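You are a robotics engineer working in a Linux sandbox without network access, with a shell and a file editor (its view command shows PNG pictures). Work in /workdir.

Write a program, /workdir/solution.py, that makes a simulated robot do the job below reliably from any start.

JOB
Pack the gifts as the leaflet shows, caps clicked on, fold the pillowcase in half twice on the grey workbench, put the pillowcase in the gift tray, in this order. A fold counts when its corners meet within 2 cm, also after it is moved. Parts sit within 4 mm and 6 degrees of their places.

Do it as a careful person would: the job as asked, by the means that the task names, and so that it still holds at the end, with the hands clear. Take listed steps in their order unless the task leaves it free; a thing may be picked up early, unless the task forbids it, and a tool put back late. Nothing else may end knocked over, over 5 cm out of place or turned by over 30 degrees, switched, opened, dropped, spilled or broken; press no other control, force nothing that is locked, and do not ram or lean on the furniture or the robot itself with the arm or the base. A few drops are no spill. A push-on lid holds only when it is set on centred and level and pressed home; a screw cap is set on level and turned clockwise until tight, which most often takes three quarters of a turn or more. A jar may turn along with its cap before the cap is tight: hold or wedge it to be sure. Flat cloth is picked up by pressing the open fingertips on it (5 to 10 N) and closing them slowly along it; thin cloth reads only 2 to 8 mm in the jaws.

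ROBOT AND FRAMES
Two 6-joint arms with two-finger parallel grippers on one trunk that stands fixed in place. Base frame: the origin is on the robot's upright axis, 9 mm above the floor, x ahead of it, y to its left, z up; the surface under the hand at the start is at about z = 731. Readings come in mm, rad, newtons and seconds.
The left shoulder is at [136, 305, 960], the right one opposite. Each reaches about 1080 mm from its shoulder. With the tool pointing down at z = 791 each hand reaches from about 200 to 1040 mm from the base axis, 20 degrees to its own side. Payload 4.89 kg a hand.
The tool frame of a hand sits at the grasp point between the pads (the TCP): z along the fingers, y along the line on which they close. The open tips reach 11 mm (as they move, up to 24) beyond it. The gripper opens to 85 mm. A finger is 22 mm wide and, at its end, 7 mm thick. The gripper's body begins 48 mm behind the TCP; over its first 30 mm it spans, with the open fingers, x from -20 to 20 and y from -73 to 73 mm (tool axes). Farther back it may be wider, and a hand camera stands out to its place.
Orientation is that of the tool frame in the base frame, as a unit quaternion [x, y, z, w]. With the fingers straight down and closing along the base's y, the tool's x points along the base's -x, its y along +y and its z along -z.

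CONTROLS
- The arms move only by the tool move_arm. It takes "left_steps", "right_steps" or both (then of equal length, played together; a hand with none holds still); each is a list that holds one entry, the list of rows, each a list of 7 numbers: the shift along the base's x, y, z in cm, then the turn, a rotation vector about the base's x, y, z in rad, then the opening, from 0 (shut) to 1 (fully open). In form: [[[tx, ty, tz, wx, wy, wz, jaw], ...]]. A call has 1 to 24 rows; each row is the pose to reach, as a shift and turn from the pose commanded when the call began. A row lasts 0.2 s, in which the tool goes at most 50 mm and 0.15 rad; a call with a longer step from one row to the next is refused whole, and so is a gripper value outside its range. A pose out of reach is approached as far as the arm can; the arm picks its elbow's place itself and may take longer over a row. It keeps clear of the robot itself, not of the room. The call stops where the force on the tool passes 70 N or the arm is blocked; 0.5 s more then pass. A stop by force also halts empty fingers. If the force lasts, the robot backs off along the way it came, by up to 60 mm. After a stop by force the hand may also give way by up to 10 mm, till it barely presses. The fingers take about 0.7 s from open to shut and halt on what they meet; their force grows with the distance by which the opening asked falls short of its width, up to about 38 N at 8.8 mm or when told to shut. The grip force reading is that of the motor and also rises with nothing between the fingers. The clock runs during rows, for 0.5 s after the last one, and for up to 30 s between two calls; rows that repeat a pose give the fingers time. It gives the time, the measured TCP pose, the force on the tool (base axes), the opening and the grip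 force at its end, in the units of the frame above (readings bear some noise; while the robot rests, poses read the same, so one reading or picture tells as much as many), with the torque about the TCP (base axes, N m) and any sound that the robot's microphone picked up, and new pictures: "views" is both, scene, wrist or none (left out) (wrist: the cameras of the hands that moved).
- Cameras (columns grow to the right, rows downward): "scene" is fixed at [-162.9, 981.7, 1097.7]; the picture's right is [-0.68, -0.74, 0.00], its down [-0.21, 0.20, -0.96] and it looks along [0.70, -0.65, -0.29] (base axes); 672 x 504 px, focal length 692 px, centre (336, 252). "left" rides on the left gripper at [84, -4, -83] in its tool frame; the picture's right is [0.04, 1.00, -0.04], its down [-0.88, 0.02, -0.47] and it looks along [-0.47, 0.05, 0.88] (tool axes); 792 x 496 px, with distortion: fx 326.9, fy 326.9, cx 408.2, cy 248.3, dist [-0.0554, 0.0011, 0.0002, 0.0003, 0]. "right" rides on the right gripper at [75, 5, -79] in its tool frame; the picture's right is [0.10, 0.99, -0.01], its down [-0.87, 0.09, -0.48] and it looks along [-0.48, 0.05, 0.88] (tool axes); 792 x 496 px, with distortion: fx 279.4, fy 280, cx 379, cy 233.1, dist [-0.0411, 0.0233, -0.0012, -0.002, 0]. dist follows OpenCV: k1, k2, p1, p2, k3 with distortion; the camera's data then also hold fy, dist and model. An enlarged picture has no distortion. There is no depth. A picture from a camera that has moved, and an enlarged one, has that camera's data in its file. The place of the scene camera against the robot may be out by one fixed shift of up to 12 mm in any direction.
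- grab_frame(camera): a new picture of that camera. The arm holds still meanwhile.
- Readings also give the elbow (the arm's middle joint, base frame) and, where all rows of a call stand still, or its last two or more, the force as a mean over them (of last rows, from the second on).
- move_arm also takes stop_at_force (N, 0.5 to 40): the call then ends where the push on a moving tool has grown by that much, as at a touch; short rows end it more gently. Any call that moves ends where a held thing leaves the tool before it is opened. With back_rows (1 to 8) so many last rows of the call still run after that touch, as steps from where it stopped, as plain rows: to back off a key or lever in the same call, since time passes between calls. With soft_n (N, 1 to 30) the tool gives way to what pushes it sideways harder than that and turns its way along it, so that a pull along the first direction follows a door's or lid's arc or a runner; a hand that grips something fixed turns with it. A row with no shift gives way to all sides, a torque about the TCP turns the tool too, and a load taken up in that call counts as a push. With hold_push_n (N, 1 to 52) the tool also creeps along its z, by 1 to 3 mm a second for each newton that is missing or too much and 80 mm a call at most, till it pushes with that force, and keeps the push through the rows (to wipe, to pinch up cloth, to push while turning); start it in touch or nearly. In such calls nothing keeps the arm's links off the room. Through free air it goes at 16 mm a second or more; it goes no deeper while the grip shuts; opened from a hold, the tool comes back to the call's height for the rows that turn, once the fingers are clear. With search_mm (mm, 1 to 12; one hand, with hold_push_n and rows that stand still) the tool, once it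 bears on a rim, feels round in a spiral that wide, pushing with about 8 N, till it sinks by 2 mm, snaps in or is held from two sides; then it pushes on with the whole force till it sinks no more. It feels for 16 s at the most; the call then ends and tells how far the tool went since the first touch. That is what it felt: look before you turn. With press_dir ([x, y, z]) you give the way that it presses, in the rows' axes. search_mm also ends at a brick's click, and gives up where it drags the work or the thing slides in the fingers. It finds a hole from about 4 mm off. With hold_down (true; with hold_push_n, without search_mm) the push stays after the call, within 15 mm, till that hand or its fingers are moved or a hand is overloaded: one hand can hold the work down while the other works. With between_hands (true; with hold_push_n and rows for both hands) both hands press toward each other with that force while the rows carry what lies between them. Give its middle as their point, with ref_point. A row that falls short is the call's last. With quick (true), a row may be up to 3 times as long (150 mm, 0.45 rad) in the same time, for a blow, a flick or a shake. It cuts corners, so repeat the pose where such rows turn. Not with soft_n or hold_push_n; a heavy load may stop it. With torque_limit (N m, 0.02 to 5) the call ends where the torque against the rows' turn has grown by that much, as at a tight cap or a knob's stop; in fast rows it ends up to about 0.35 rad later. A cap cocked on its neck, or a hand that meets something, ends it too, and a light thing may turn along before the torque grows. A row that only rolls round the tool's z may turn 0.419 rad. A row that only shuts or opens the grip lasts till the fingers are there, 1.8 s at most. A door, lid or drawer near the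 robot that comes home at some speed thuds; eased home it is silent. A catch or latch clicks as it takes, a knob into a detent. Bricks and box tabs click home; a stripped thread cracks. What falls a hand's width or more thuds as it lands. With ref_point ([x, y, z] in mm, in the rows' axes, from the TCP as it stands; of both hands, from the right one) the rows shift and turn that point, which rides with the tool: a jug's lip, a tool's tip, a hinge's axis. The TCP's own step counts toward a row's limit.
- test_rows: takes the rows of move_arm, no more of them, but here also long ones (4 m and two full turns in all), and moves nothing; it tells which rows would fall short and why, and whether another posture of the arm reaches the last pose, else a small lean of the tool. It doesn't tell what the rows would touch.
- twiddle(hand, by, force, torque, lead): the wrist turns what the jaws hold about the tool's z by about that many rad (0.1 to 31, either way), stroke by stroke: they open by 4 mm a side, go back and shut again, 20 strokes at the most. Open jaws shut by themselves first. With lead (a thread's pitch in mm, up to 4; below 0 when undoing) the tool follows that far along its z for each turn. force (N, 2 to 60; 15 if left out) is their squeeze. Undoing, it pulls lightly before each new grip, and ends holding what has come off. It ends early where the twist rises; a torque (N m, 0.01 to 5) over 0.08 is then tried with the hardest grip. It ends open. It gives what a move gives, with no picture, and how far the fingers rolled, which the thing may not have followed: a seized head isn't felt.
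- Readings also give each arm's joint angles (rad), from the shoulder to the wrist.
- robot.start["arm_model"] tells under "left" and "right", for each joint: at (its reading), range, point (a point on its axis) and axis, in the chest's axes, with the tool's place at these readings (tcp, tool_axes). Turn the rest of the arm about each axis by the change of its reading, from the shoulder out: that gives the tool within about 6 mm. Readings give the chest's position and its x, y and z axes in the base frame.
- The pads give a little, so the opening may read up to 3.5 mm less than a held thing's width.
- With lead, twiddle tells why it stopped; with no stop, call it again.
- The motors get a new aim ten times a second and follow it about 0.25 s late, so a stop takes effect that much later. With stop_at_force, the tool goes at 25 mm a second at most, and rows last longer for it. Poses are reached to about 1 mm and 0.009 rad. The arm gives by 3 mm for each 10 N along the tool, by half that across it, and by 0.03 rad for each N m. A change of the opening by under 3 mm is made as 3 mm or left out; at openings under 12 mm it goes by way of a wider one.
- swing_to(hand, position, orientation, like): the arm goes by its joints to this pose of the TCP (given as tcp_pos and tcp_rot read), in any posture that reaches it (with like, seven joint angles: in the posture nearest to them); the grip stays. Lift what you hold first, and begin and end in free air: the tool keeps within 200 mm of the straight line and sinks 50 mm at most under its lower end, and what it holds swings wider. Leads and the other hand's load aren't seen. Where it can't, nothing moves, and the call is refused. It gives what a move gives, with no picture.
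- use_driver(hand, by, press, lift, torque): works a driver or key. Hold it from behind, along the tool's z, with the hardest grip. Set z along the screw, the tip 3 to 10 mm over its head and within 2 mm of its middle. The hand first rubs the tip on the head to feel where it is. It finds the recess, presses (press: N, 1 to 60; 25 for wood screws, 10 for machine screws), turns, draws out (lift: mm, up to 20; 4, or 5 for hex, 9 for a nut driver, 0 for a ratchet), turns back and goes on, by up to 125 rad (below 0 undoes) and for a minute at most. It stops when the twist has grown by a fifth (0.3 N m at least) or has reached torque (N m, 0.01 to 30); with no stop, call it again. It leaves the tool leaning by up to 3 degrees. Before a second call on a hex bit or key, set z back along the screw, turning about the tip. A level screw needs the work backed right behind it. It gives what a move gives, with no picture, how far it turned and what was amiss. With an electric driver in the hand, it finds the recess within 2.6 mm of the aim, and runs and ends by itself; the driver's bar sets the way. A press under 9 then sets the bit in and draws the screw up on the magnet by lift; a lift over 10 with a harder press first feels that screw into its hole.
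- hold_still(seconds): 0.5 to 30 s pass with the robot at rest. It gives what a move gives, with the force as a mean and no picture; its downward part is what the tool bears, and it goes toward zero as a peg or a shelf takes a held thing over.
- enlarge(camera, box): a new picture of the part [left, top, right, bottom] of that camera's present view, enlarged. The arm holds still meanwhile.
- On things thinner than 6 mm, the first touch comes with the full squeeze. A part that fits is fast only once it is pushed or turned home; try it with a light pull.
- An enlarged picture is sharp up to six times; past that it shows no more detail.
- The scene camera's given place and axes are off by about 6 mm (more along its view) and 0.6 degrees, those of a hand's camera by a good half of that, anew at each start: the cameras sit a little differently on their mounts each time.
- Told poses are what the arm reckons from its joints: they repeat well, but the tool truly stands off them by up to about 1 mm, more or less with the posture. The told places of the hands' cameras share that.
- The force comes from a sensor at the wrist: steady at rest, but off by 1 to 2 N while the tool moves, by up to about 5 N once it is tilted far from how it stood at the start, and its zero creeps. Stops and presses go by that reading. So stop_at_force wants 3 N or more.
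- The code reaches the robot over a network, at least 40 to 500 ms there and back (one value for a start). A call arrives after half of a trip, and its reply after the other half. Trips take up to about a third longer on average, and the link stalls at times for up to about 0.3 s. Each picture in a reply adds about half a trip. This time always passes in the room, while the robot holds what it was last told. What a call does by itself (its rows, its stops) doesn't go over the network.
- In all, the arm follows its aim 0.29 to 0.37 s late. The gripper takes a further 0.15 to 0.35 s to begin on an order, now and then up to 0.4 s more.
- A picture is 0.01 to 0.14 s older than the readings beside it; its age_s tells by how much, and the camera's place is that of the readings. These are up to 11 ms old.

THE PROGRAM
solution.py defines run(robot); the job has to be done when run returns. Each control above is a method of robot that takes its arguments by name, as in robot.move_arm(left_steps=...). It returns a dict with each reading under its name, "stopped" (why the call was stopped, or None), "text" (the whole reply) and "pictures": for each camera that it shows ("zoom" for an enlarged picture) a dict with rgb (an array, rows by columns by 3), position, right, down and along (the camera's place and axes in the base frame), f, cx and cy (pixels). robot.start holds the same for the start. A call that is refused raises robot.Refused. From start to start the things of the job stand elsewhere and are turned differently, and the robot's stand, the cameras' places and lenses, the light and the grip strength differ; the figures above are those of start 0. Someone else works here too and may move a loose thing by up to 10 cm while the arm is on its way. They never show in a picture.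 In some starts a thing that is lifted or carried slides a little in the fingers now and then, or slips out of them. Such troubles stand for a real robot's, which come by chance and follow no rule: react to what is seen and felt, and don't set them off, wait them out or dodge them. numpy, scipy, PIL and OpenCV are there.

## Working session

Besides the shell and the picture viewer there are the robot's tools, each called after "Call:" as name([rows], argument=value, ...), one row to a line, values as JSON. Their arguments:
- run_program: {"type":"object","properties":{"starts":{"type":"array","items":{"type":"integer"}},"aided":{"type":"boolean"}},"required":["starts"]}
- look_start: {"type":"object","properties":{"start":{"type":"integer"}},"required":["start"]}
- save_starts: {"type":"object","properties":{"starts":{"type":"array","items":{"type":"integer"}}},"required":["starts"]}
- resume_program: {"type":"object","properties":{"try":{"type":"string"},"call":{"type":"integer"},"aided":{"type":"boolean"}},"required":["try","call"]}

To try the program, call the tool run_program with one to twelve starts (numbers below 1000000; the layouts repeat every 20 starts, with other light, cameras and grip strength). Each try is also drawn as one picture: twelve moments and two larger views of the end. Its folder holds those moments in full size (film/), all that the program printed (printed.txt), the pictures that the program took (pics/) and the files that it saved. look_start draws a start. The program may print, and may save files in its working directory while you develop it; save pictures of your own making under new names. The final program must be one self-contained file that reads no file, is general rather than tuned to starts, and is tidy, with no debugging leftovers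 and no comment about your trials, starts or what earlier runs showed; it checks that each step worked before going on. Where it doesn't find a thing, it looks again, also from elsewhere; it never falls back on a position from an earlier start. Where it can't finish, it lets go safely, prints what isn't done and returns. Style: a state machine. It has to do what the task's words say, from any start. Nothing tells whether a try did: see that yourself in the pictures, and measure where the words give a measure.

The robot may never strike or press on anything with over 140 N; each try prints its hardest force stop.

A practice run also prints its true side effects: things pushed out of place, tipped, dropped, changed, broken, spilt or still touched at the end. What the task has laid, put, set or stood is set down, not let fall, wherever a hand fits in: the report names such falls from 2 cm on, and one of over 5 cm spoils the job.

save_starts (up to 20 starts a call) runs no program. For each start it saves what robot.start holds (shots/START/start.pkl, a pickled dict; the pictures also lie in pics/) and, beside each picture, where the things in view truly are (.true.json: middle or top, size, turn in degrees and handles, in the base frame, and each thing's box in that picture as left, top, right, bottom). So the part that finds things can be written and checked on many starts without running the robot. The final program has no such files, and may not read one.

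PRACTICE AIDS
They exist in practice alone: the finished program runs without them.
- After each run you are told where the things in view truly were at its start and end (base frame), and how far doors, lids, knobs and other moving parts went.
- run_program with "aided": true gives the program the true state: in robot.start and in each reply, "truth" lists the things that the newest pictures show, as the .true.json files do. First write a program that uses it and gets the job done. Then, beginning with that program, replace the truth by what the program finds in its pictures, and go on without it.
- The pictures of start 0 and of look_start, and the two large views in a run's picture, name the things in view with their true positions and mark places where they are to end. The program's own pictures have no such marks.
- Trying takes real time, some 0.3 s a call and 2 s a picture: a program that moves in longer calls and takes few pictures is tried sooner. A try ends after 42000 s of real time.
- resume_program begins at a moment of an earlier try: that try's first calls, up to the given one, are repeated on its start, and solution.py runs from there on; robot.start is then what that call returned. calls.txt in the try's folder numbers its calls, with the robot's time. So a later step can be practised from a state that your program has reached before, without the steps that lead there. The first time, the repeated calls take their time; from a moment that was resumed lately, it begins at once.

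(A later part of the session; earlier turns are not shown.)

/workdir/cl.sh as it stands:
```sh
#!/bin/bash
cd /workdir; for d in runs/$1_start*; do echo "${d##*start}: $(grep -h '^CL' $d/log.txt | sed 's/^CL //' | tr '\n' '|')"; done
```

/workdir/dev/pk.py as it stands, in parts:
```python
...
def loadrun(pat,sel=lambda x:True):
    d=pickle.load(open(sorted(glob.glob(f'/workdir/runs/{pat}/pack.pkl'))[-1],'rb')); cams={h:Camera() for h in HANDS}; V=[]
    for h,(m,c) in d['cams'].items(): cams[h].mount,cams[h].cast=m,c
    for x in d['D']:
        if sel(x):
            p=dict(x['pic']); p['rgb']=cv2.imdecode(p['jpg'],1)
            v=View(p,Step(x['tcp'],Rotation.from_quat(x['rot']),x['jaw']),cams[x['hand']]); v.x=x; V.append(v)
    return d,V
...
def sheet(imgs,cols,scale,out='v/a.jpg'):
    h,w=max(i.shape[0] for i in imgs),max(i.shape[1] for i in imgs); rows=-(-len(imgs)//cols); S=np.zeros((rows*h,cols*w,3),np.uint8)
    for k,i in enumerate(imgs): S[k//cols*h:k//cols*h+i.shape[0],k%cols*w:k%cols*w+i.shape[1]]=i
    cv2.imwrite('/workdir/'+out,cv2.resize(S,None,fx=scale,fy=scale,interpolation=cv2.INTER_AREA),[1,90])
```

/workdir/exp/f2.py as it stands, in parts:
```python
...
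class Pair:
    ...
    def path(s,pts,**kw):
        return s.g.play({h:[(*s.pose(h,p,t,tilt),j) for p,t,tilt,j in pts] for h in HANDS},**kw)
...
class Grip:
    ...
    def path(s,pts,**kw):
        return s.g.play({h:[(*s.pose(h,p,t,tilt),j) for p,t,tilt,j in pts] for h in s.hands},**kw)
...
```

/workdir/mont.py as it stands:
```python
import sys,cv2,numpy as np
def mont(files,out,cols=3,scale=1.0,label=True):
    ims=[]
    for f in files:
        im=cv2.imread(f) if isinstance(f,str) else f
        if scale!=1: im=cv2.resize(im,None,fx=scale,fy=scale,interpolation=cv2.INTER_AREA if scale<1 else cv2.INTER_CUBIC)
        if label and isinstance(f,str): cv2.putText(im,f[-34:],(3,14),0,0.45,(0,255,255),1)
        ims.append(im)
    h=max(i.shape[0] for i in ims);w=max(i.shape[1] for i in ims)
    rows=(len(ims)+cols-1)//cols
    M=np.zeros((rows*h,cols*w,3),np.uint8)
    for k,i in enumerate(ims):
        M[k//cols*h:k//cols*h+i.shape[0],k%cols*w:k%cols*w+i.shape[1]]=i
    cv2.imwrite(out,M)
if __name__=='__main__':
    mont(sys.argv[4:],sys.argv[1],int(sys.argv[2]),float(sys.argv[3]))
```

Call:
run_program(starts=[0,1,3,4,5,8,11,13,14,15,17,19], aided=true)

```text
start 0: the program ran to its end; ended at 101 s after 41 calls; force stops 0; side effects: none; picture: runs/044_start0/film.png
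truly, at the start (base frame, mm): pillow mist bottle middle [692.0, 629.0, 791.0], turned -49.0 degrees; sleep balm jar middle [500.0, 507.0, 761.0], turned 4.0 degrees; lavender oil bottle middle [606.0, 560.0, 779.0], turned 139.0 degrees; white spray cap middle [718.0, 522.0, 753.0], turned -111.0 degrees; balm lid middle [599.0, 443.0, 747.0], turned 126.0 degrees; pillowcase middle [688.0, 191.0, 731.0], its own corners [[452.0, 298.0, 732.0], [520.0, 4.0, 732.0], [914.0, 90.0, 733.0], [846.0, 383.0, 732.0]], 100% lying open; grey workbench top [865.0, 203.0, 731.0], turned -76.0 degrees; gift tray top [715.0, -178.0, 735.0], turned -76.0 degrees; small gift board middle [616.0, 522.0, 735.0], turned -65.0 degrees
truly, at the end (base frame, mm): pillow mist bottle middle [692.0, 629.0, 791.0], turned -49.0 degrees; sleep balm jar middle [500.0, 507.0, 761.0], turned 4.0 degrees; lavender oil bottle middle [606.0, 560.0, 779.0], turned 139.0 degrees; white spray cap middle [718.0, 522.0, 753.0], turned -111.0 degrees; balm lid middle [599.0, 443.0, 747.0], turned 126.0 degrees; pillowcase middle [689.0, -179.0, 741.0], its own corners [[776.0, -255.0, 739.0], [785.0, -245.0, 737.0], [784.0, -244.0, 736.0], [762.0, -260.0, 740.0]], 25% lying open; grey workbench top [865.0, 203.0, 731.0], turned -76.0 degrees; gift tray top [715.0, -178.0, 735.0], turned -76.0 degrees; gift tray middle [753.0, -169.0, 751.0], turned -76.0 degrees

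start 1: the program ran to its end; ended at 61 s after 18 calls; force stops 1, the hardest at 73 N; side effects: gt case is still touched; picture: runs/044_start1/film.png
truly, at the start (base frame, mm): pillow mist bottle middle [639.0, 324.0, 788.0], turned 152.0 degrees; sleep balm jar middle [489.0, 311.0, 761.0], turned -63.0 degrees; lavender oil bottle middle [625.0, 209.0, 777.0], turned -41.0 degrees; white spray cap middle [753.0, 229.0, 753.0], turned 15.0 degrees; balm lid middle [709.0, 295.0, 747.0], turned -1.0 degrees; pillowcase middle [638.0, -65.0, 732.0], its own corners [[434.0, 94.0, 732.0], [431.0, -208.0, 732.0], [833.0, -218.0, 733.0], [837.0, 84.0, 732.0]], 100% lying open; grey workbench top [812.0, -96.0, 731.0], turned -90.0 degrees; gift tray top [579.0, -430.0, 735.0], turned -90.0 degrees; small gift board middle [622.0, 269.0, 735.0], turned -110.0 degrees; gift tray middle [616.0, -430.0, 750.0], turned -90.0 degrees; gift set leaflet middle [1009.0, -68.0, 858.0], turned -85.0 degrees
truly, at the end (base frame, mm): pillow mist bottle middle [639.0, 324.0, 788.0], turned 152.0 degrees; sleep balm jar middle [489.0, 311.0, 761.0], turned -63.0 degrees; lavender oil bottle middle [625.0, 209.0, 777.0], turned -41.0 degrees; white spray cap middle [753.0, 229.0, 753.0], turned 15.0 degrees; balm lid middle [709.0, 295.0, 747.0], turned -1.0 degrees; pillowcase middle [614.0, -74.0, 829.0], its own corners [[645.0, -132.0, 733.0], [650.0, -164.0, 784.0], [643.0, -161.0, 775.0], [649.0, -123.0, 744.0]], 11% lying open; grey workbench top [812.0, -96.0, 731.0], turned -90.0 degrees; small gift board middle [622.0, 269.0, 735.0], turned -110.0 degrees; gift tray middle [616.0, -430.0, 750.0], turned -90.0 degrees; gift set leaflet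 middle [1009.0, -68.0, 858.0], turned -85.0 degrees

start 3: the program ran to its end; ended at 114 s after 41 calls; force stops 0; side effects: none; picture: runs/044_start3/film.png
truly, at the start (base frame, mm): pillow mist bottle middle [657.0, 317.0, 798.0], turned -26.0 degrees; sleep balm jar middle [437.0, 303.0, 767.0], turned 163.0 degrees; lavender oil bottle middle [507.0, 359.0, 786.0], turned -45.0 degrees; white spray cap middle [639.0, 359.0, 758.0], turned -110.0 degrees; balm lid middle [490.0, 230.0, 752.0], turned 162.0 degrees; pillowcase middle [558.0, -12.0, 737.0], its own corners [[353.0, 146.0, 737.0], [351.0, -156.0, 737.0], [754.0, -163.0, 738.0], [756.0, 138.0, 737.0]], 100% lying open; grey workbench top [732.0, -41.0, 736.0], turned -90.0 degrees; gift tray top [497.0, -377.0, 740.0], turned -90.0 degrees; small gift board middle [562.0, 317.0, 740.0], turned -63.0 degrees; gift tray middle [539.0, -377.0, 757.0], turned -90.0 degrees
truly, at the end (base frame, mm): pillow mist bottle middle [657.0, 317.0, 798.0], turned -26.0 degrees; sleep balm jar middle [437.0, 303.0, 767.0], turned 163.0 degrees; lavender oil bottle middle [507.0, 359.0, 786.0], turned -45.0 degrees; white spray cap middle [639.0, 359.0, 758.0], turned -110.0 degrees; balm lid middle [490.0, 230.0, 752.0], turned 162.0 degrees; pillowcase middle [478.0, -376.0, 746.0], its own corners [[549.0, -464.0, 744.0], [550.0, -477.0, 742.0], [542.0, -486.0, 741.0], [535.0, -465.0, 747.0]], 27% lying open; grey workbench top [732.0, -41.0, 736.0], turned -90.0 degrees; gift tray top [497.0, -377.0, 740.0], turned -90.0 degrees; gift tray middle [539.0, -377.0, 757.0], turned -90.0 degrees

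start 4: the program ran to its end; ended at 64 s after 23 calls; force stops 1, the hardest at 73 N; side effects: gt case is still touched; picture: runs/044_start4/film.png
truly, at the start (base frame, mm): pillow mist bottle middle [480.0, 418.0, 795.0], turned -55.0 degrees; sleep balm jar middle [420.0, 324.0, 759.0], turned -165.0 degrees; lavender oil bottle middle [671.0, 408.0, 784.0], turned -78.0 degrees; white spray cap middle [567.0, 419.0, 759.0], turned 160.0 degrees; balm lid middle [593.0, 349.0, 754.0], turned -82.0 degrees; pillowcase middle [576.0, 43.0, 738.0], its own corners [[369.0, 198.0, 739.0], [372.0, -104.0, 739.0], [774.0, -105.0, 740.0], [772.0, 196.0, 739.0]], 100% lying open; grey workbench top [751.0, 16.0, 738.0], turned -89.0 degrees; gift tray top [525.0, -323.0, 742.0], turned -89.0 degrees; gift tray middle [562.0, -323.0, 757.0], turned -89.0 degrees; small gift board middle [555.0, 390.0, 742.0], turned -106.0 degrees; gift set leaflet middle [945.0, 4.0, 875.0], turned -80.0 degrees
truly, at the end (base frame, mm): pillow mist bottle middle [480.0, 418.0, 795.0], turned -55.0 degrees; sleep balm jar middle [420.0, 324.0, 759.0], turned -165.0 degrees; lavender oil bottle middle [671.0, 408.0, 784.0], turned -78.0 degrees; white spray cap middle [567.0, 419.0, 759.0], turned 160.0 degrees; balm lid middle [593.0, 349.0, 754.0], turned -82.0 degrees; pillowcase middle [543.0, 42.0, 840.0], its own corners [[575.0, -22.0, 746.0], [571.0, -50.0, 779.0], [563.0, -65.0, 782.0], [576.0, -26.0, 765.0]], 11% lying open; grey workbench top [751.0, 16.0, 738.0], turned -89.0 degrees; gift tray top [525.0, -323.0, 742.0], turned -89.0 degrees; gift tray middle [562.0, -323.0, 757.0], turned -89.0 degrees; small gift board middle [555.0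, 390.0, 742.0], turned -106.0 degrees; gift set leaflet middle [945.0, 4.0, 875.0], turned -80.0 degrees

start 5: the program ran to its end; ended at 121 s after 41 calls; force stops 0; side effects: none; picture: runs/044_start5/film.png
truly, at the start (base frame, mm): pillow mist bottle middle [761.0, 227.0, 813.0], turned 27.0 degrees; sleep balm jar middle [575.0, 310.0, 781.0], turned -104.0 degrees; lavender oil bottle middle [538.0, 277.0, 800.0], turned -2.0 degrees; white spray cap middle [668.0, 425.0, 762.0], turned -10.0 degrees; balm lid middle [750.0, 346.0, 765.0], turned -46.0 degrees; pillowcase middle [643.0, -9.0, 749.0], its own corners [[462.0, 176.0, 749.0], [418.0, -122.0, 749.0], [815.0, -187.0, 751.0], [860.0, 111.0, 749.0]], 100% lying open; grey workbench top [811.0, -63.0, 748.0], turned -98.0 degrees; gift tray top [529.0, -362.0, 753.0], turned -98.0 degrees; small gift board middle [652.0, 311.0, 752.0], turned -101.0 degrees; gift tray middle [572.0, -368.0, 770.0], turned -98.0 degrees
truly, at the end (base frame, mm): pillow mist bottle middle [761.0, 227.0, 813.0], turned 27.0 degrees; sleep balm jar middle [575.0, 310.0, 781.0], turned -104.0 degrees; lavender oil bottle middle [538.0, 277.0, 800.0], turned -2.0 degrees; white spray cap middle [668.0, 425.0, 762.0], turned -10.0 degrees; balm lid middle [750.0, 346.0, 765.0], turned -46.0 degrees; pillowcase middle [506.0, -363.0, 758.0], its own corners [[586.0, -464.0, 753.0], [550.0, -473.0, 755.0], [549.0, -469.0, 753.0], [553.0, -456.0, 759.0]], 26% lying open; grey workbench top [811.0, -63.0, 748.0], turned -98.0 degrees; gift tray top [529.0, -362.0, 753.0], turned -98.0 degrees; gift tray middle [572.0, -368.0, 770.0], turned -98.0 degrees

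start 8: the program ran to its end; ended at 100 s after 41 calls; force stops 0; side effects: none; picture: runs/044_start8/film.png
truly, at the start (base frame, mm): pillow mist bottle middle [598.0, 461.0, 810.0], turned 132.0 degrees; sleep balm jar middle [416.0, 514.0, 777.0], turned -55.0 degrees; lavender oil bottle middle [451.0, 429.0, 798.0], turned -88.0 degrees; white spray cap middle [553.0, 418.0, 772.0], turned -125.0 degrees; balm lid middle [656.0, 378.0, 766.0], turned 75.0 degrees; pillowcase middle [612.0, 130.0, 750.0], its own corners [[399.0, 278.0, 750.0], [412.0, -23.0, 750.0], [815.0, -11.0, 752.0], [802.0, 290.0, 750.0]], 100% lying open; grey workbench top [787.0, 110.0, 750.0], turned -87.0 degrees; gift tray top [570.0, -237.0, 753.0], turned -87.0 degrees; small gift board middle [560.0, 448.0, 754.0], turned -95.0 degrees; gift tray middle [610.0, -235.0, 769.0], turned -87.0 degrees
truly, at the end (base frame, mm): pillow mist bottle middle [598.0, 461.0, 810.0], turned 132.0 degrees; sleep balm jar middle [416.0, 514.0, 777.0], turned -55.0 degrees; lavender oil bottle middle [451.0, 429.0, 798.0], turned -88.0 degrees; white spray cap middle [553.0, 418.0, 772.0], turned -125.0 degrees; balm lid middle [656.0, 378.0, 766.0], turned 75.0 degrees; pillowcase middle [560.0, -237.0, 760.0], its own corners [[634.0, -317.0, 758.0], [623.0, -342.0, 756.0], [625.0, -342.0, 754.0], [621.0, -319.0, 761.0]], 27% lying open; grey workbench top [787.0, 110.0, 750.0], turned -87.0 degrees; gift tray top [570.0, -237.0, 753.0], turned -87.0 degrees; gift tray middle [610.0, -235.0, 769.0], turned -87.0 degrees

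start 11: the program ran to its end; ended at 108 s after 41 calls; force stops 0; side effects: none; picture: runs/044_start11/film.png
truly, at the start (base frame, mm): pillow mist bottle middle [687.0, 474.0, 788.0], turned 19.0 degrees; sleep balm jar middle [471.0, 454.0, 760.0], turned -93.0 degrees; lavender oil bottle middle [604.0, 486.0, 777.0], turned 39.0 degrees; white spray cap middle [451.0, 379.0, 752.0], turned -112.0 degrees; balm lid middle [565.0, 427.0, 747.0], turned -178.0 degrees; pillowcase middle [686.0, 133.0, 731.0], its own corners [[451.0, 242.0, 731.0], [515.0, -52.0, 731.0], [910.0, 28.0, 733.0], [846.0, 323.0, 731.0]], 100% lying open; grey workbench top [862.0, 142.0, 731.0], turned -77.0 degrees; gift tray top [709.0, -236.0, 734.0], turned -77.0 degrees; small gift board middle [577.0, 457.0, 735.0], turned -77.0 degrees; gift tray middle [746.0, -228.0, 749.0], turned -77.0 degrees
truly, at the end (base frame, mm): pillow mist bottle middle [687.0, 474.0, 788.0], turned 19.0 degrees; sleep balm jar middle [471.0, 454.0, 760.0], turned -93.0 degrees; lavender oil bottle middle [604.0, 486.0, 777.0], turned 39.0 degrees; white spray cap middle [451.0, 379.0, 752.0], turned -112.0 degrees; balm lid middle [565.0, 427.0, 747.0], turned -178.0 degrees; pillowcase middle [688.0, -226.0, 741.0], its own corners [[791.0, -311.0, 735.0], [774.0, -291.0, 736.0], [771.0, -295.0, 735.0], [778.0, -309.0, 738.0]], 27% lying open; grey workbench top [862.0, 142.0, 731.0], turned -77.0 degrees; gift tray top [702.0, -227.0, 734.0], turned -79.0 degrees; gift tray middle [739.0, -220.0, 749.0], turned -79.0 degrees

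start 13: the program ran to its end; ended at 65 s after 18 calls; force stops 0; side effects: gt case is still touched; picture: runs/044_start13/film.png
truly, at the start (base frame, mm): pillow mist bottle middle [616.0, 467.0, 796.0], turned 94.0 degrees; sleep balm jar middle [378.0, 436.0, 765.0], turned -8.0 degrees; lavender oil bottle middle [450.0, 527.0, 784.0], turned -128.0 degrees; white spray cap middle [457.0, 462.0, 756.0], turned -153.0 degrees; balm lid middle [496.0, 393.0, 746.0], turned -2.0 degrees; pillowcase middle [614.0, 148.0, 734.0], its own corners [[378.0, 253.0, 734.0], [448.0, -41.0, 734.0], [841.0, 48.0, 735.0], [771.0, 341.0, 734.0]], 100% lying open; grey workbench top [791.0, 161.0, 733.0], turned -76.0 degrees; gift tray top [641.0, -221.0, 737.0], turned -76.0 degrees; small gift board middle [493.0, 489.0, 737.0], turned -68.0 degrees; gift tray middle [682.0, -211.0, 754.0], turned -76.0 degrees
truly, at the end (base frame, mm): pillow mist bottle middle [616.0, 467.0, 796.0], turned 94.0 degrees; sleep balm jar middle [378.0, 436.0, 765.0], turned -8.0 degrees; lavender oil bottle middle [450.0, 527.0, 784.0], turned -128.0 degrees; white spray cap middle [457.0, 462.0, 756.0], turned -153.0 degrees; balm lid middle [496.0, 393.0, 746.0], turned -2.0 degrees; pillowcase middle [586.0, 136.0, 738.0], its own corners [[745.0, 134.0, 734.0], [553.0, -10.0, 734.0], [550.0, -16.0, 736.0], [737.0, 127.0, 736.0]], 43% lying open; grey workbench top [791.0, 161.0, 733.0], turned -76.0 degrees; gift tray middle [682.0, -211.0, 754.0], turned -76.0 degrees; small gift board middle [493.0, 489.0, 737.0], turned -68.0 degrees; gift set leaflet middle [1032.0, 45.0, 871.0], turned -85.0 degrees; welder parts board middle [742.0, 149.0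, 371.0], turned -76.0 degrees

start 14: the program ran to its end; ended at 101 s after 41 calls; force stops 0; side effects: none; picture: runs/044_start14/film.png
truly, at the start (base frame, mm): pillow mist bottle middle [717.0, 475.0, 809.0], turned 6.0 degrees; sleep balm jar middle [439.0, 389.0, 776.0], turned 74.0 degrees; lavender oil bottle middle [626.0, 459.0, 797.0], turned 33.0 degrees; white spray cap middle [514.0, 507.0, 772.0], turned -22.0 degrees; balm lid middle [444.0, 532.0, 766.0], turned -106.0 degrees; pillowcase middle [692.0, 160.0, 750.0], its own corners [[456.0, 266.0, 750.0], [524.0, -27.0, 750.0], [917.0, 59.0, 752.0], [849.0, 353.0, 750.0]], 100% lying open; grey workbench top [868.0, 172.0, 750.0], turned -76.0 degrees; gift tray top [720.0, -208.0, 753.0], turned -76.0 degrees; small gift board middle [574.0, 502.0, 754.0], turned -77.0 degrees; gift tray middle [758.0, -199.0, 769.0], turned -76.0 degrees
truly, at the end (base frame, mm): pillow mist bottle middle [717.0, 475.0, 809.0], turned 6.0 degrees; sleep balm jar middle [439.0, 389.0, 776.0], turned 74.0 degrees; lavender oil bottle middle [626.0, 459.0, 797.0], turned 33.0 degrees; white spray cap middle [514.0, 507.0, 772.0], turned -22.0 degrees; balm lid middle [444.0, 532.0, 766.0], turned -106.0 degrees; pillowcase middle [692.0, -207.0, 760.0], its own corners [[790.0, -278.0, 754.0], [788.0, -256.0, 756.0], [787.0, -271.0, 754.0], [776.0, -279.0, 757.0]], 24% lying open; grey workbench top [868.0, 172.0, 750.0], turned -76.0 degrees; gift tray top [720.0, -208.0, 753.0], turned -76.0 degrees; gift tray middle [758.0, -199.0, 769.0], turned -76.0 degrees

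start 15: the program ran to its end; ended at 103 s after 41 calls; force stops 0; side effects: none; picture: runs/044_start15/film.png
truly, at the start (base frame, mm): pillow mist bottle middle [499.0, 318.0, 779.0], turned 36.0 degrees; sleep balm jar middle [786.0, 440.0, 751.0], turned -68.0 degrees; lavender oil bottle middle [582.0, 460.0, 776.0], turned -146.0 degrees; white spray cap middle [630.0, 378.0, 752.0], turned -155.0 degrees; balm lid middle [707.0, 410.0, 746.0], turned 17.0 degrees; pillowcase middle [627.0, 47.0, 731.0], its own corners [[441.0, 227.0, 731.0], [406.0, -73.0, 731.0], [805.0, -124.0, 733.0], [840.0, 175.0, 731.0]], 100% lying open; grey workbench top [797.0, -1.0, 731.0], turned -96.0 degrees; gift tray top [531.0, -309.0, 734.0], turned -96.0 degrees; small gift board middle [637.0, 389.0, 735.0], turned -109.0 degrees; gift tray middle [567.0, -313.0, 749.0], turned -96.0 degrees
truly, at the end (base frame, mm): pillow mist bottle middle [499.0, 318.0, 779.0], turned 36.0 degrees; sleep balm jar middle [786.0, 440.0, 751.0], turned -68.0 degrees; lavender oil bottle middle [582.0, 460.0, 776.0], turned -146.0 degrees; white spray cap middle [630.0, 378.0, 752.0], turned -155.0 degrees; balm lid middle [707.0, 410.0, 746.0], turned 17.0 degrees; pillowcase middle [522.0, -283.0, 743.0], its own corners [[584.0, -371.0, 744.0], [600.0, -376.0, 742.0], [596.0, -357.0, 735.0], [567.0, -386.0, 739.0]], 26% lying open; grey workbench top [797.0, -1.0, 731.0], turned -96.0 degrees; gift tray top [525.0, -294.0, 734.0], turned -98.0 degrees; gift tray middle [561.0, -299.0, 749.0], turned -98.0 degrees

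start 17: the program ran to its end; ended at 98 s after 41 calls; force stops 0; side effects: none; picture: runs/044_start17/film.png
truly, at the start (base frame, mm): pillow mist bottle middle [664.0, 523.0, 754.0], turned 122.0 degrees; sleep balm jar middle [415.0, 399.0, 766.0], turned 150.0 degrees; lavender oil bottle middle [636.0, 381.0, 776.0], turned 119.0 degrees; white spray cap middle [501.0, 461.0, 758.0], turned 21.0 degrees; balm lid middle [451.0, 310.0, 751.0], turned -104.0 degrees; pillowcase middle [603.0, 79.0, 735.0], its own corners [[378.0, 207.0, 736.0], [419.0, -92.0, 736.0], [818.0, -43.0, 737.0], [778.0, 256.0, 736.0]], 100% lying open; grey workbench top [780.0, 75.0, 735.0], turned -82.0 degrees; gift tray top [594.0, -291.0, 739.0], turned -82.0 degrees; small gift board middle [494.0, 405.0, 739.0], turned -60.0 degrees; gift tray middle [635.0, -285.0, 755.0], turned -82.0 degrees; gift set leaflet middle [1017.0, -106.0, 862.0], turned -73.0 degrees
truly, at the end (base frame, mm): pillow mist bottle middle [664.0, 523.0, 754.0], turned 122.0 degrees; sleep balm jar middle [415.0, 399.0, 766.0], turned 150.0 degrees; lavender oil bottle middle [636.0, 381.0, 776.0], turned 119.0 degrees; white spray cap middle [501.0, 461.0, 758.0], turned 21.0 degrees; balm lid middle [451.0, 310.0, 751.0], turned -104.0 degrees; pillowcase middle [570.0, -289.0, 746.0], its own corners [[665.0, -365.0, 743.0], [659.0, -357.0, 741.0], [655.0, -366.0, 740.0], [652.0, -377.0, 744.0]], 26% lying open; grey workbench top [780.0, 75.0, 735.0], turned -82.0 degrees; gift tray top [594.0, -291.0, 739.0], turned -82.0 degrees; gift tray middle [635.0, -285.0, 755.0], turned -82.0 degrees

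start 19: the program ran to its end; ended at 110 s after 41 calls; force stops 0; side effects: none; picture: runs/044_start19/film.png
truly, at the start (base frame, mm): pillow mist bottle middle [602.0, 481.0, 747.0], turned 3.0 degrees; sleep balm jar middle [379.0, 308.0, 755.0], turned 33.0 degrees; lavender oil bottle middle [539.0, 437.0, 768.0], turned 25.0 degrees; white spray cap middle [417.0, 389.0, 751.0], turned -164.0 degrees; balm lid middle [474.0, 436.0, 742.0], turned -97.0 degrees; pillowcase middle [576.0, 67.0, 731.0], its own corners [[359.0, 207.0, 731.0], [382.0, -94.0, 731.0], [784.0, -67.0, 732.0], [761.0, 233.0, 731.0]], 100% lying open; grey workbench top [753.0, 52.0, 730.0], turned -85.0 degrees; gift tray top [550.0, -302.0, 734.0], turned -85.0 degrees; small gift board middle [530.0, 344.0, 734.0], turned -90.0 degrees; gift tray middle [587.0, -299.0, 749.0], turned -85.0 degrees
truly, at the end (base frame, mm): pillow mist bottle middle [602.0, 481.0, 747.0], turned 3.0 degrees; sleep balm jar middle [379.0, 308.0, 755.0], turned 33.0 degrees; lavender oil bottle middle [539.0, 437.0, 768.0], turned 25.0 degrees; white spray cap middle [417.0, 389.0, 751.0], turned -164.0 degrees; balm lid middle [474.0, 436.0, 742.0], turned -97.0 degrees; pillowcase middle [539.0, -287.0, 741.0], its own corners [[623.0, -362.0, 737.0], [640.0, -355.0, 735.0], [640.0, -334.0, 735.0], [597.0, -376.0, 737.0]], 25% lying open; grey workbench top [753.0, 52.0, 730.0], turned -85.0 degrees; gift tray top [548.0, -298.0, 734.0], turned -86.0 degrees; gift tray middle [585.0, -296.0, 749.0], turned -86.0 degrees
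```

```bash
cd /workdir && ./cl.sh 044
```

```text
0: -1 1 -1 1 1 -1|6,-2 7,-2|j4/4 13,-3 23,-11 16,-11 G26|@105,-12|j9/6 -8,-2 -15,-10 -18,-11 G43|tray 15,-1 26,-9 25,-10 G28|x1.00 (0.5, 0.35, 0.0)|
1: 1 -1 -1 -1 1 -1|8,-1 9,0|EXC Trouble('stopped in row 6 (right hand): the force on the tool passed its limit at 73 N (the readings are from after the stop) (hand on the other arm); 221|
11: 1 1 -1 1 1 1|6,-2 7,-2|j11/4 13,1 0,-26 -8,-18 G30|@119,-6|j5/7 -5,7 -6,-16 -7,-12 G24|tray 12,5 0,-18 -4,-15 G26|x0.95 (0.5, 0.35, 0.0)|
13: -1 -1 1 -1 1 1|7,1 8,-2|EXC Slipped('what was held slipped out of the fingers') 219|
14: -1 1 1 1 -1 -1|8,-2 8,-2|j8/4 12,0 13,-24 11,-19 G27|@112,-18|j10/10 0,3 -19,-17 -24,-5 G39|tray 14,2 17,-19 13,-5 G26|x0.98 (0.5, 0.35, 0.0)|
15: -1 -1 -1 1 -1 1|7,1 6,0|j4/3 13,-2 27,-3 22,0 G27|@116,-8|j10/4 3,-13 -10,9 -28,-5 G82|tray 15,-17 32,-13 26,-32 G41|x0.93 (0.5, 0.35, 0.0)|
17: 1 1 -1 -1 -1 1|7,0 6,-1|j13/3 14,-4 1,-14 -8,-6 G22|@118,-7|j11/7 -24,-10 -25,-9 -32,3 G42|tray 15,-10 10,-19 5,-10 G21|x1.03 (0.5, 0.35, 0.0)|
19: -1 -1 -1 -1 -1 -1|8,0 8,-2|j4/3 15,-2 33,-7 22,-1 G34|@115,-8|j5/5 4,-9 -15,-12 -11,-34 G77|tray 27,-12 45,-17 46,-38 G60|x0.94 (0.5, 0.35, 0.0)|
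3: 1 -1 1 1 1 -1|7,-1 8,-2|j4/5 10,1 3,21 -6,28 G32|@107,-2|j11/11 -1,-1 -1,13 0,24 G28|tray 14,-1 15,12 7,21 G23|x1.06 (0.5, 0.2, 0.0)|
4: -1 1 1 -1 1 1|miss|6,-3 6,-4|EXC Trouble('stopped in row 6 (right hand): the force on the tool passed its limit at 73 N (the readings are from after the stop) (hand on the other arm); 221|
5: 1 1 1 -1 -1 -1|8,-1 7,0|j4/10 30,9 -10,17 -15,18 G46|@112,-3|j4/4 4,1 -7,17 -12,13 G38|tray 34,3 -1,17 -2,13 G37|x1.09 (0.5, 0.35, 0.0)|
8: 1 -1 1 1 -1 1|8,0 8,-2|j4/4 12,-3 4,21 -6,28 G35|@107,-3|j5/10 -1,-3 -7,32 -24,29 G41|tray 13,-1 1,23 3,23 G27|x1.00 (0.5, 0.35, 0.0)|
```

```bash
cd /workdir && cat > dev/t6.py <<'E'
import sys; sys.path.insert(0,'dev')
from pk import *
run=sys.argv[1]; tags=sys.argv[2].split(','); I=[]
for st in sys.argv[3:]:
    d,V=loadrun(f'{run}_start{st}',lambda x:x['tag']+':'+x['hand'][0] in tags)
    for v in V:
        im=v.rgb[...,::-1].astype(np.float32); lo,hi=np.percentile(im,[2,99.5]); im=np.clip((im-lo)/(hi-lo),0,1)**1.3*255
        im=np.ascontiguousarray(im.astype(np.uint8)); cv2.putText(im,f"{st} {v.x['tag']} {v.x['hand'][0]}",(10,40),0,1.3,(0,255,0),3); I.append(cv2.resize(im,(792,496)))
sheet(I,len(tags) if len(tags)>1 else 3,1800/792/(len(tags) if len(tags)>1 else 3))
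E
python3 dev/t6.py 044 pleat:r,pleat:l,hang:r,side:r 0 3 5 8 17 19
```

```text
(no output)
```

View /workdir/v/a.jpg

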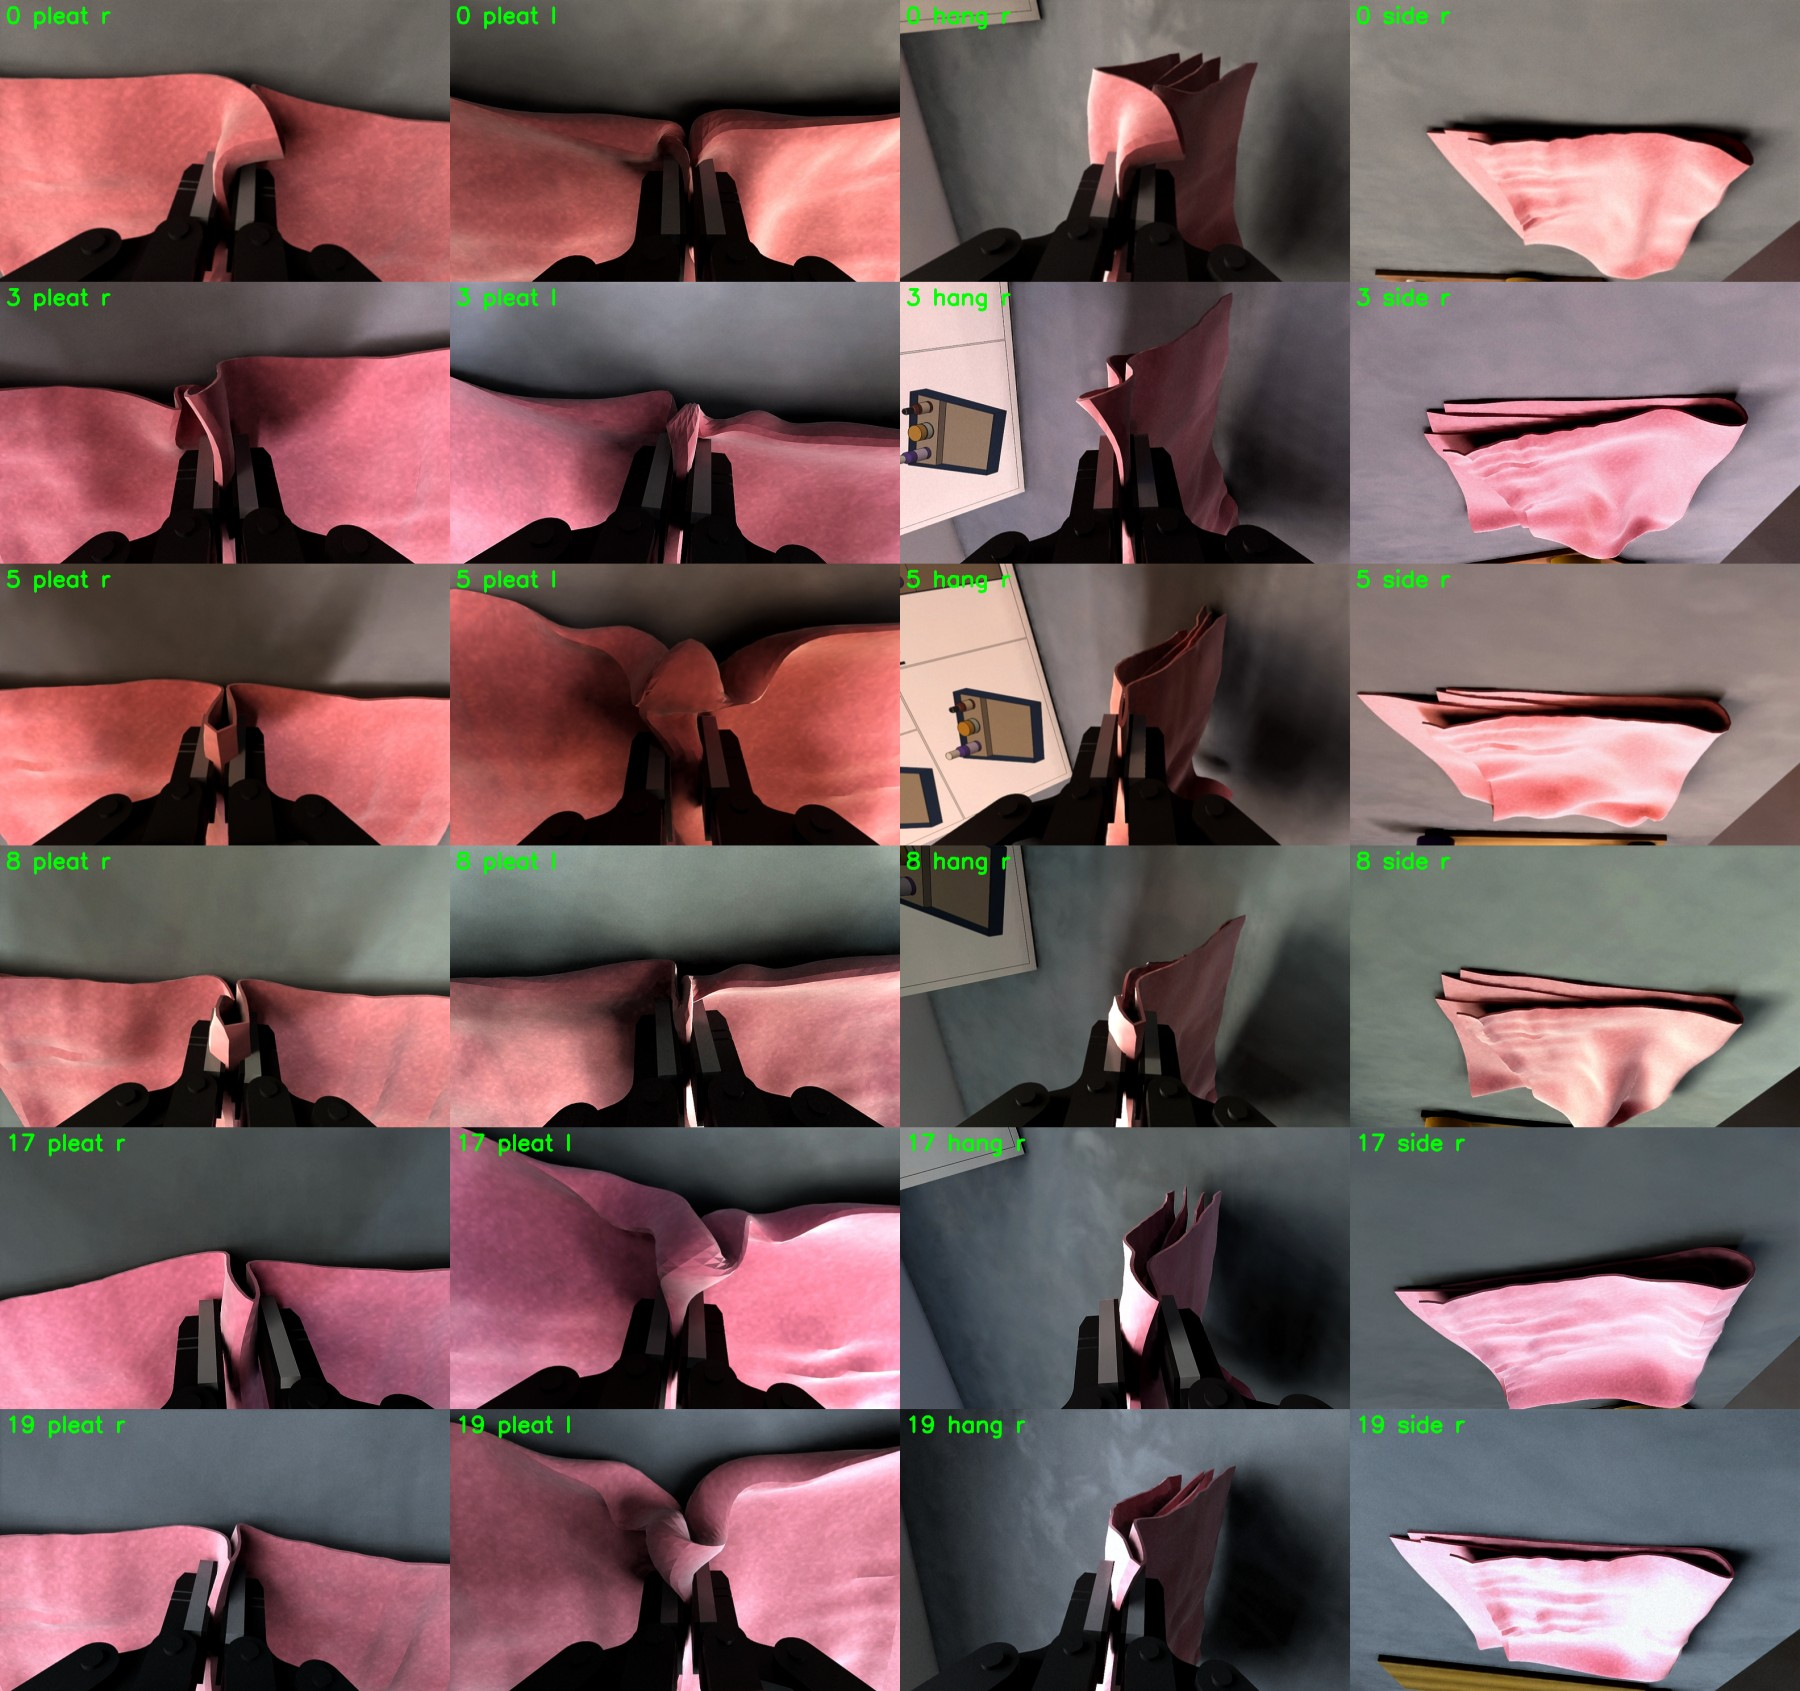

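```bash
cd /workdir && ls exp; for r in $(seq -w 1 37); do r=0$r; d=$(ls -d runs/${r}_start* 2>/dev/null | head -1); [ -z "$d" ] && continue; n=$(ls -d runs/${r}_start* | wc -l); echo "$r ($n): $(cat $d/log.txt 2>/dev/null | grep -h '^CL' | sed 's/^CL //' | tr '\n' '|' | cut -c1-230)"; done
```

```text
base.py
c1.py
c10.py
c11.py
c12.py
c2.py
c3.py
c4.py
c5.py
c6.py
c7.py
c8.py
c9.py
cal1.txt
cal2.txt
f2.py
f3.py
hf.py
key.py
kin.py
mount2000.pkl
mount2001.pkl
mount2002.pkl
mount2003.pkl
mount2004.pkl
mount2005.pkl
mount2006.pkl
mount2007.pkl
mount2008.pkl
mount2009.pkl
mount2010.pkl
mount2011.pkl
mount2012.pkl
mount2013.pkl
mount2014.pkl
mount2015.pkl
mount2016.pkl
mount2017.pkl
mount2018.pkl
mount2019.pkl
p.txt
q.txt
t1.py
003 (1): 
004 (1): 
005 (1): 
006 (3): CLOTH  [[357, 206, 731], [374, -92, 731], [776, -70, 732], [755, 230, 731]] hull [[755, 230], [357, 206], [374, -92], [776, -70]] top 732.0 open 1.0 d03 399 d12 403 d01 298 d23 301 d02 502 d13 499|CLOTH  [[357, 206, 731], [374, -9
007 (6): CLOTH  [[389, 165, 745], [350, -130, 742], [702, -184, 743], [742, 115, 742]] top 774.0 open 0.94 d03 357 d12 356 d01 298 d23 302 d02 469 d13 462|CLOTH  [[680, 124, 743], [642, -170, 746], [701, -184, 743], [748, 108, 742]] top 76
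008 (6): CLOTH  [[609, 199, 758], [810, -25, 758], [817, -22, 758], [614, 200, 763]] top 958.0 open 0.08 d03 7 d12 8 d01 301 d23 301 d02 303 d13 298|CLOTH done [[556, 146, 741], [768, -69, 742], [770, -68, 745], [553, 142, 743]] top 760.0 
009 (6): 
010 (6): CLOTH  [[513, 186, 761], [776, 40, 761], [784, 53, 761], [516, 189, 765]] top 960.0 open 0.07 d03 6 d12 15 d01 301 d23 301 d02 302 d13 300|CLOTH done [[482, 119, 741], [756, -8, 742], [756, -5, 745], [481, 117, 743]] top 757.0 ope
011 (3): CLOTH  [[505, 42, 760], [772, -96, 760], [778, -86, 760], [506, 44, 764]] top 959.0 open 0.06 d03 5 d12 12 d01 301 d23 301 d02 302 d13 301|CLOTH done [[475, -20, 740], [750, -146, 741], [750, -144, 743], [475, -22, 742]] top 754.0
012 (6): CLOTH done [[753, -47, 741], [467, -142, 742], [463, -146, 744], [748, -46, 743]] top 758.0 open 0.53 d03 5 d12 6 d01 301 d23 302 d02 306 d13 297|CLOTH lift [[718, -45, 741], [506, -129, 742], [507, -135, 745], [707, -46, 743]] to
014 (12): CLOTH done [[760, 67, 750], [461, 27, 751], [454, 24, 753], [753, 65, 752]] top 766.0 open 0.54 d03 8 d12 8 d01 302 d23 302 d02 309 d13 294|lift (-229 -194 0) (-112 85 1) (-110 90 5) (-207 -192 3) top 53 open 0.45 d03 21 d12 6 max
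015 (8): CLOTH done [[760, 109, 750], [477, 6, 751], [473, 2, 754], [754, 109, 753]] top 767.0 open 0.54 d03 7 d12 6 d01 301 d23 301 d02 306 d13 296|lift (-279 -3 0) (-25 -6 19) (-22 0 25) (-273 -4 2) top 53 open 0.44 d03 6 d12 8 max 257|h
016 (12): CLOTH done [[761, 110, 750], [477, 7, 751], [474, 3, 754], [755, 110, 753]] top 767.0 open 0.53 d03 7 d12 6 d01 302 d23 301 d02 306 d13 296|f2 lift (-117 -13 0) (117 -16 1) (123 -14 4) (-109 -17 3) top 48 open 0.39 d03 9 d12 6 max
017 (12): CLOTH done [[761, 114, 750], [480, 5, 751], [476, 0, 754], [756, 113, 752]] top 768.0 open 0.54 d03 5 d12 7 d01 301 d23 302 d02 307 d13 296|f1 top-bottom [(5, 1), (6, -3)]|f2 jaws [[10.9, 4.5], [10.9, 3.2], [10.9, 3.2], [10.9, 3.2
018 (12): CLOTH done [[760, 109, 750], [477, 6, 751], [473, 2, 754], [754, 109, 753]] top 767.0 open 0.54 d03 7 d12 6 d01 301 d23 301 d02 306 d13 296|f2 jaws [[3.8, 3.2]]|f2 done [3.8, 3.2] (-119 1 1) (-118 -18 0) (-107 -8 0) (-107 0 5) top
019 (1): 
020 (6): plan 45 -74|f1 (-155 -23 1) (145 -20 1) (154 -19 3) (-148 -23 3) top 16 open 0.53 d03 7 d12 8 max 308|jaws [[5.5, 4.3]]|f2 (-117 2 2) (-113 -4 1) (-110 3 1) (-104 -2 6) top 29 open 0.27 d03 13 d12 8 max 13|settle 0.0 (-94 -7 1) (-
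021 (12): ('lump', -0.5, 80, 70)|plan 45 -74|f1 (-155 -23 1) (145 -21 1) (152 -19 3) (-149 -21 3) top 16 open 0.53 d03 6 d12 8 max 307|f2 [[4.3, 3.9]] (-120 -6 3) (-110 1 2) (-103 11 1) (-108 -9 6) top 30 open 0.27 d03 12 d12 12 max 23|hang
022 (12): (10, 6, 35, 175, (90, 70, 1))|flat (-152 -1 1) (148 -1 1) (157 1 3) (-145 1 2) top 16 open 0.53 d03 7 d12 8 max 308|pleat [4.3, 4.3] [4.3, 3.9] (-93 3 1) (91 -9 1) (97 -8 3) (-78 1 2) top 85 open 0.34 d03 14 d12 6 max 190|  L 10 D
023 (8): ((14, 4, 23, 152, -2), (85, 25, 20))|f2 L 5 D 8 [4.3, 3.1] (-119 -2 1) (-119 -12 1) (-98 -3 1) (-104 1 4) top 51 open 0.25 d03 15 d12 22 max 22|pinch 11.3 (-32 4 1) (-33 -7 1) (-11 2 1) (-19 4 4) top 53 open 0.19 d03 13 d12 23 max
024 (10): 
025 (10): 
026 (2): 
027 (6): 
028 (3): 
029 (2): 
030 (10): 
031 (8): 
032 (10): 0 drag 85 0|pleat L-6 D3 j4/3|f2 18,1 5,0 -3,7 z6 h32 a27 G21|dragu 18,1 5,0 -3,7 z6 h32 a27 G21|dragu 18,1 5,0 -3,7 z6 h32 a27 G21|dragu 18,1 5,0 -3,7 z6 h32 a27 G21|pinch[0.0] 18,1 5,0 -3,7 z6 h32 a27 G21|down0.0 6,17 2,5 -7,0 z
033 (12): -2 sq 14 30 0 spine 100|pleat L-16 D5 j4/3|f2 14,21 7,26 0,33 z6 h32 a27 G33|sq(3) 11,19 5,22 -1,24 z7 h32 a26 G25|sq(0) 10,20 3,23 -1,23 z8 h32 a26 G24|slid 52,64 53,107 48,113 z5 h41 a29 G123|m201|grip56.4 52,64 53,107 48,113 z5
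034 (1): 1 0 0.5 50 right hand would fall short: row 13, 14, 15, 16 (row 13: the arm would meet the robot's body; short by 5.0 mm and 0.0 rad; no clear posture reaches the last pose from here)|1 0 0.5 -50 right hand would fall short: row 1
035 (12): 0 65 -6|pleat L-4 D7 j4/4 g41/8|f2[37,4,4 22,-180,28 -120,-2,3] 15,-4 9,2 2,8 z5 h37 a27 G18|grip41.5/0 15,-4 9,2 2,8 z5 h37 a27 G18|hang -5,-3 -16,-20 -38,-22 z18 h203 a11 G45|EXC Trouble('the arm does not get any farther') 1732|
036 (12): 0.75 70 -6|pleat L-7 D3 j4/4 g41/7|f2[30,6,12 20,-184,23 -121,-191,1] 15,-2 7,3 0,8 z5 h33 a27 G18|grip5.9/24 17,-2 9,3 2,9 z5 h41 a25 G19|down 9,3 8,-3 -9,-50 z10 h49 a16 G57|tray 10,2 8,-3 -8,-53 z5 h56 a17 G58|
037 (12): 12 scoop 0.5 0.5|pleat L-2 D10 j4/3 g37/38|f2 15,0 6,7 -1,14 z5 h16 a26 G22|j13/34|> 15,-2 13,1 8,17 z10 h55 a20 G23|[9,-107,2 0,81,7 -101,|sl|EXC Slipped('what was held slipped out of the fingers') 1727|
```

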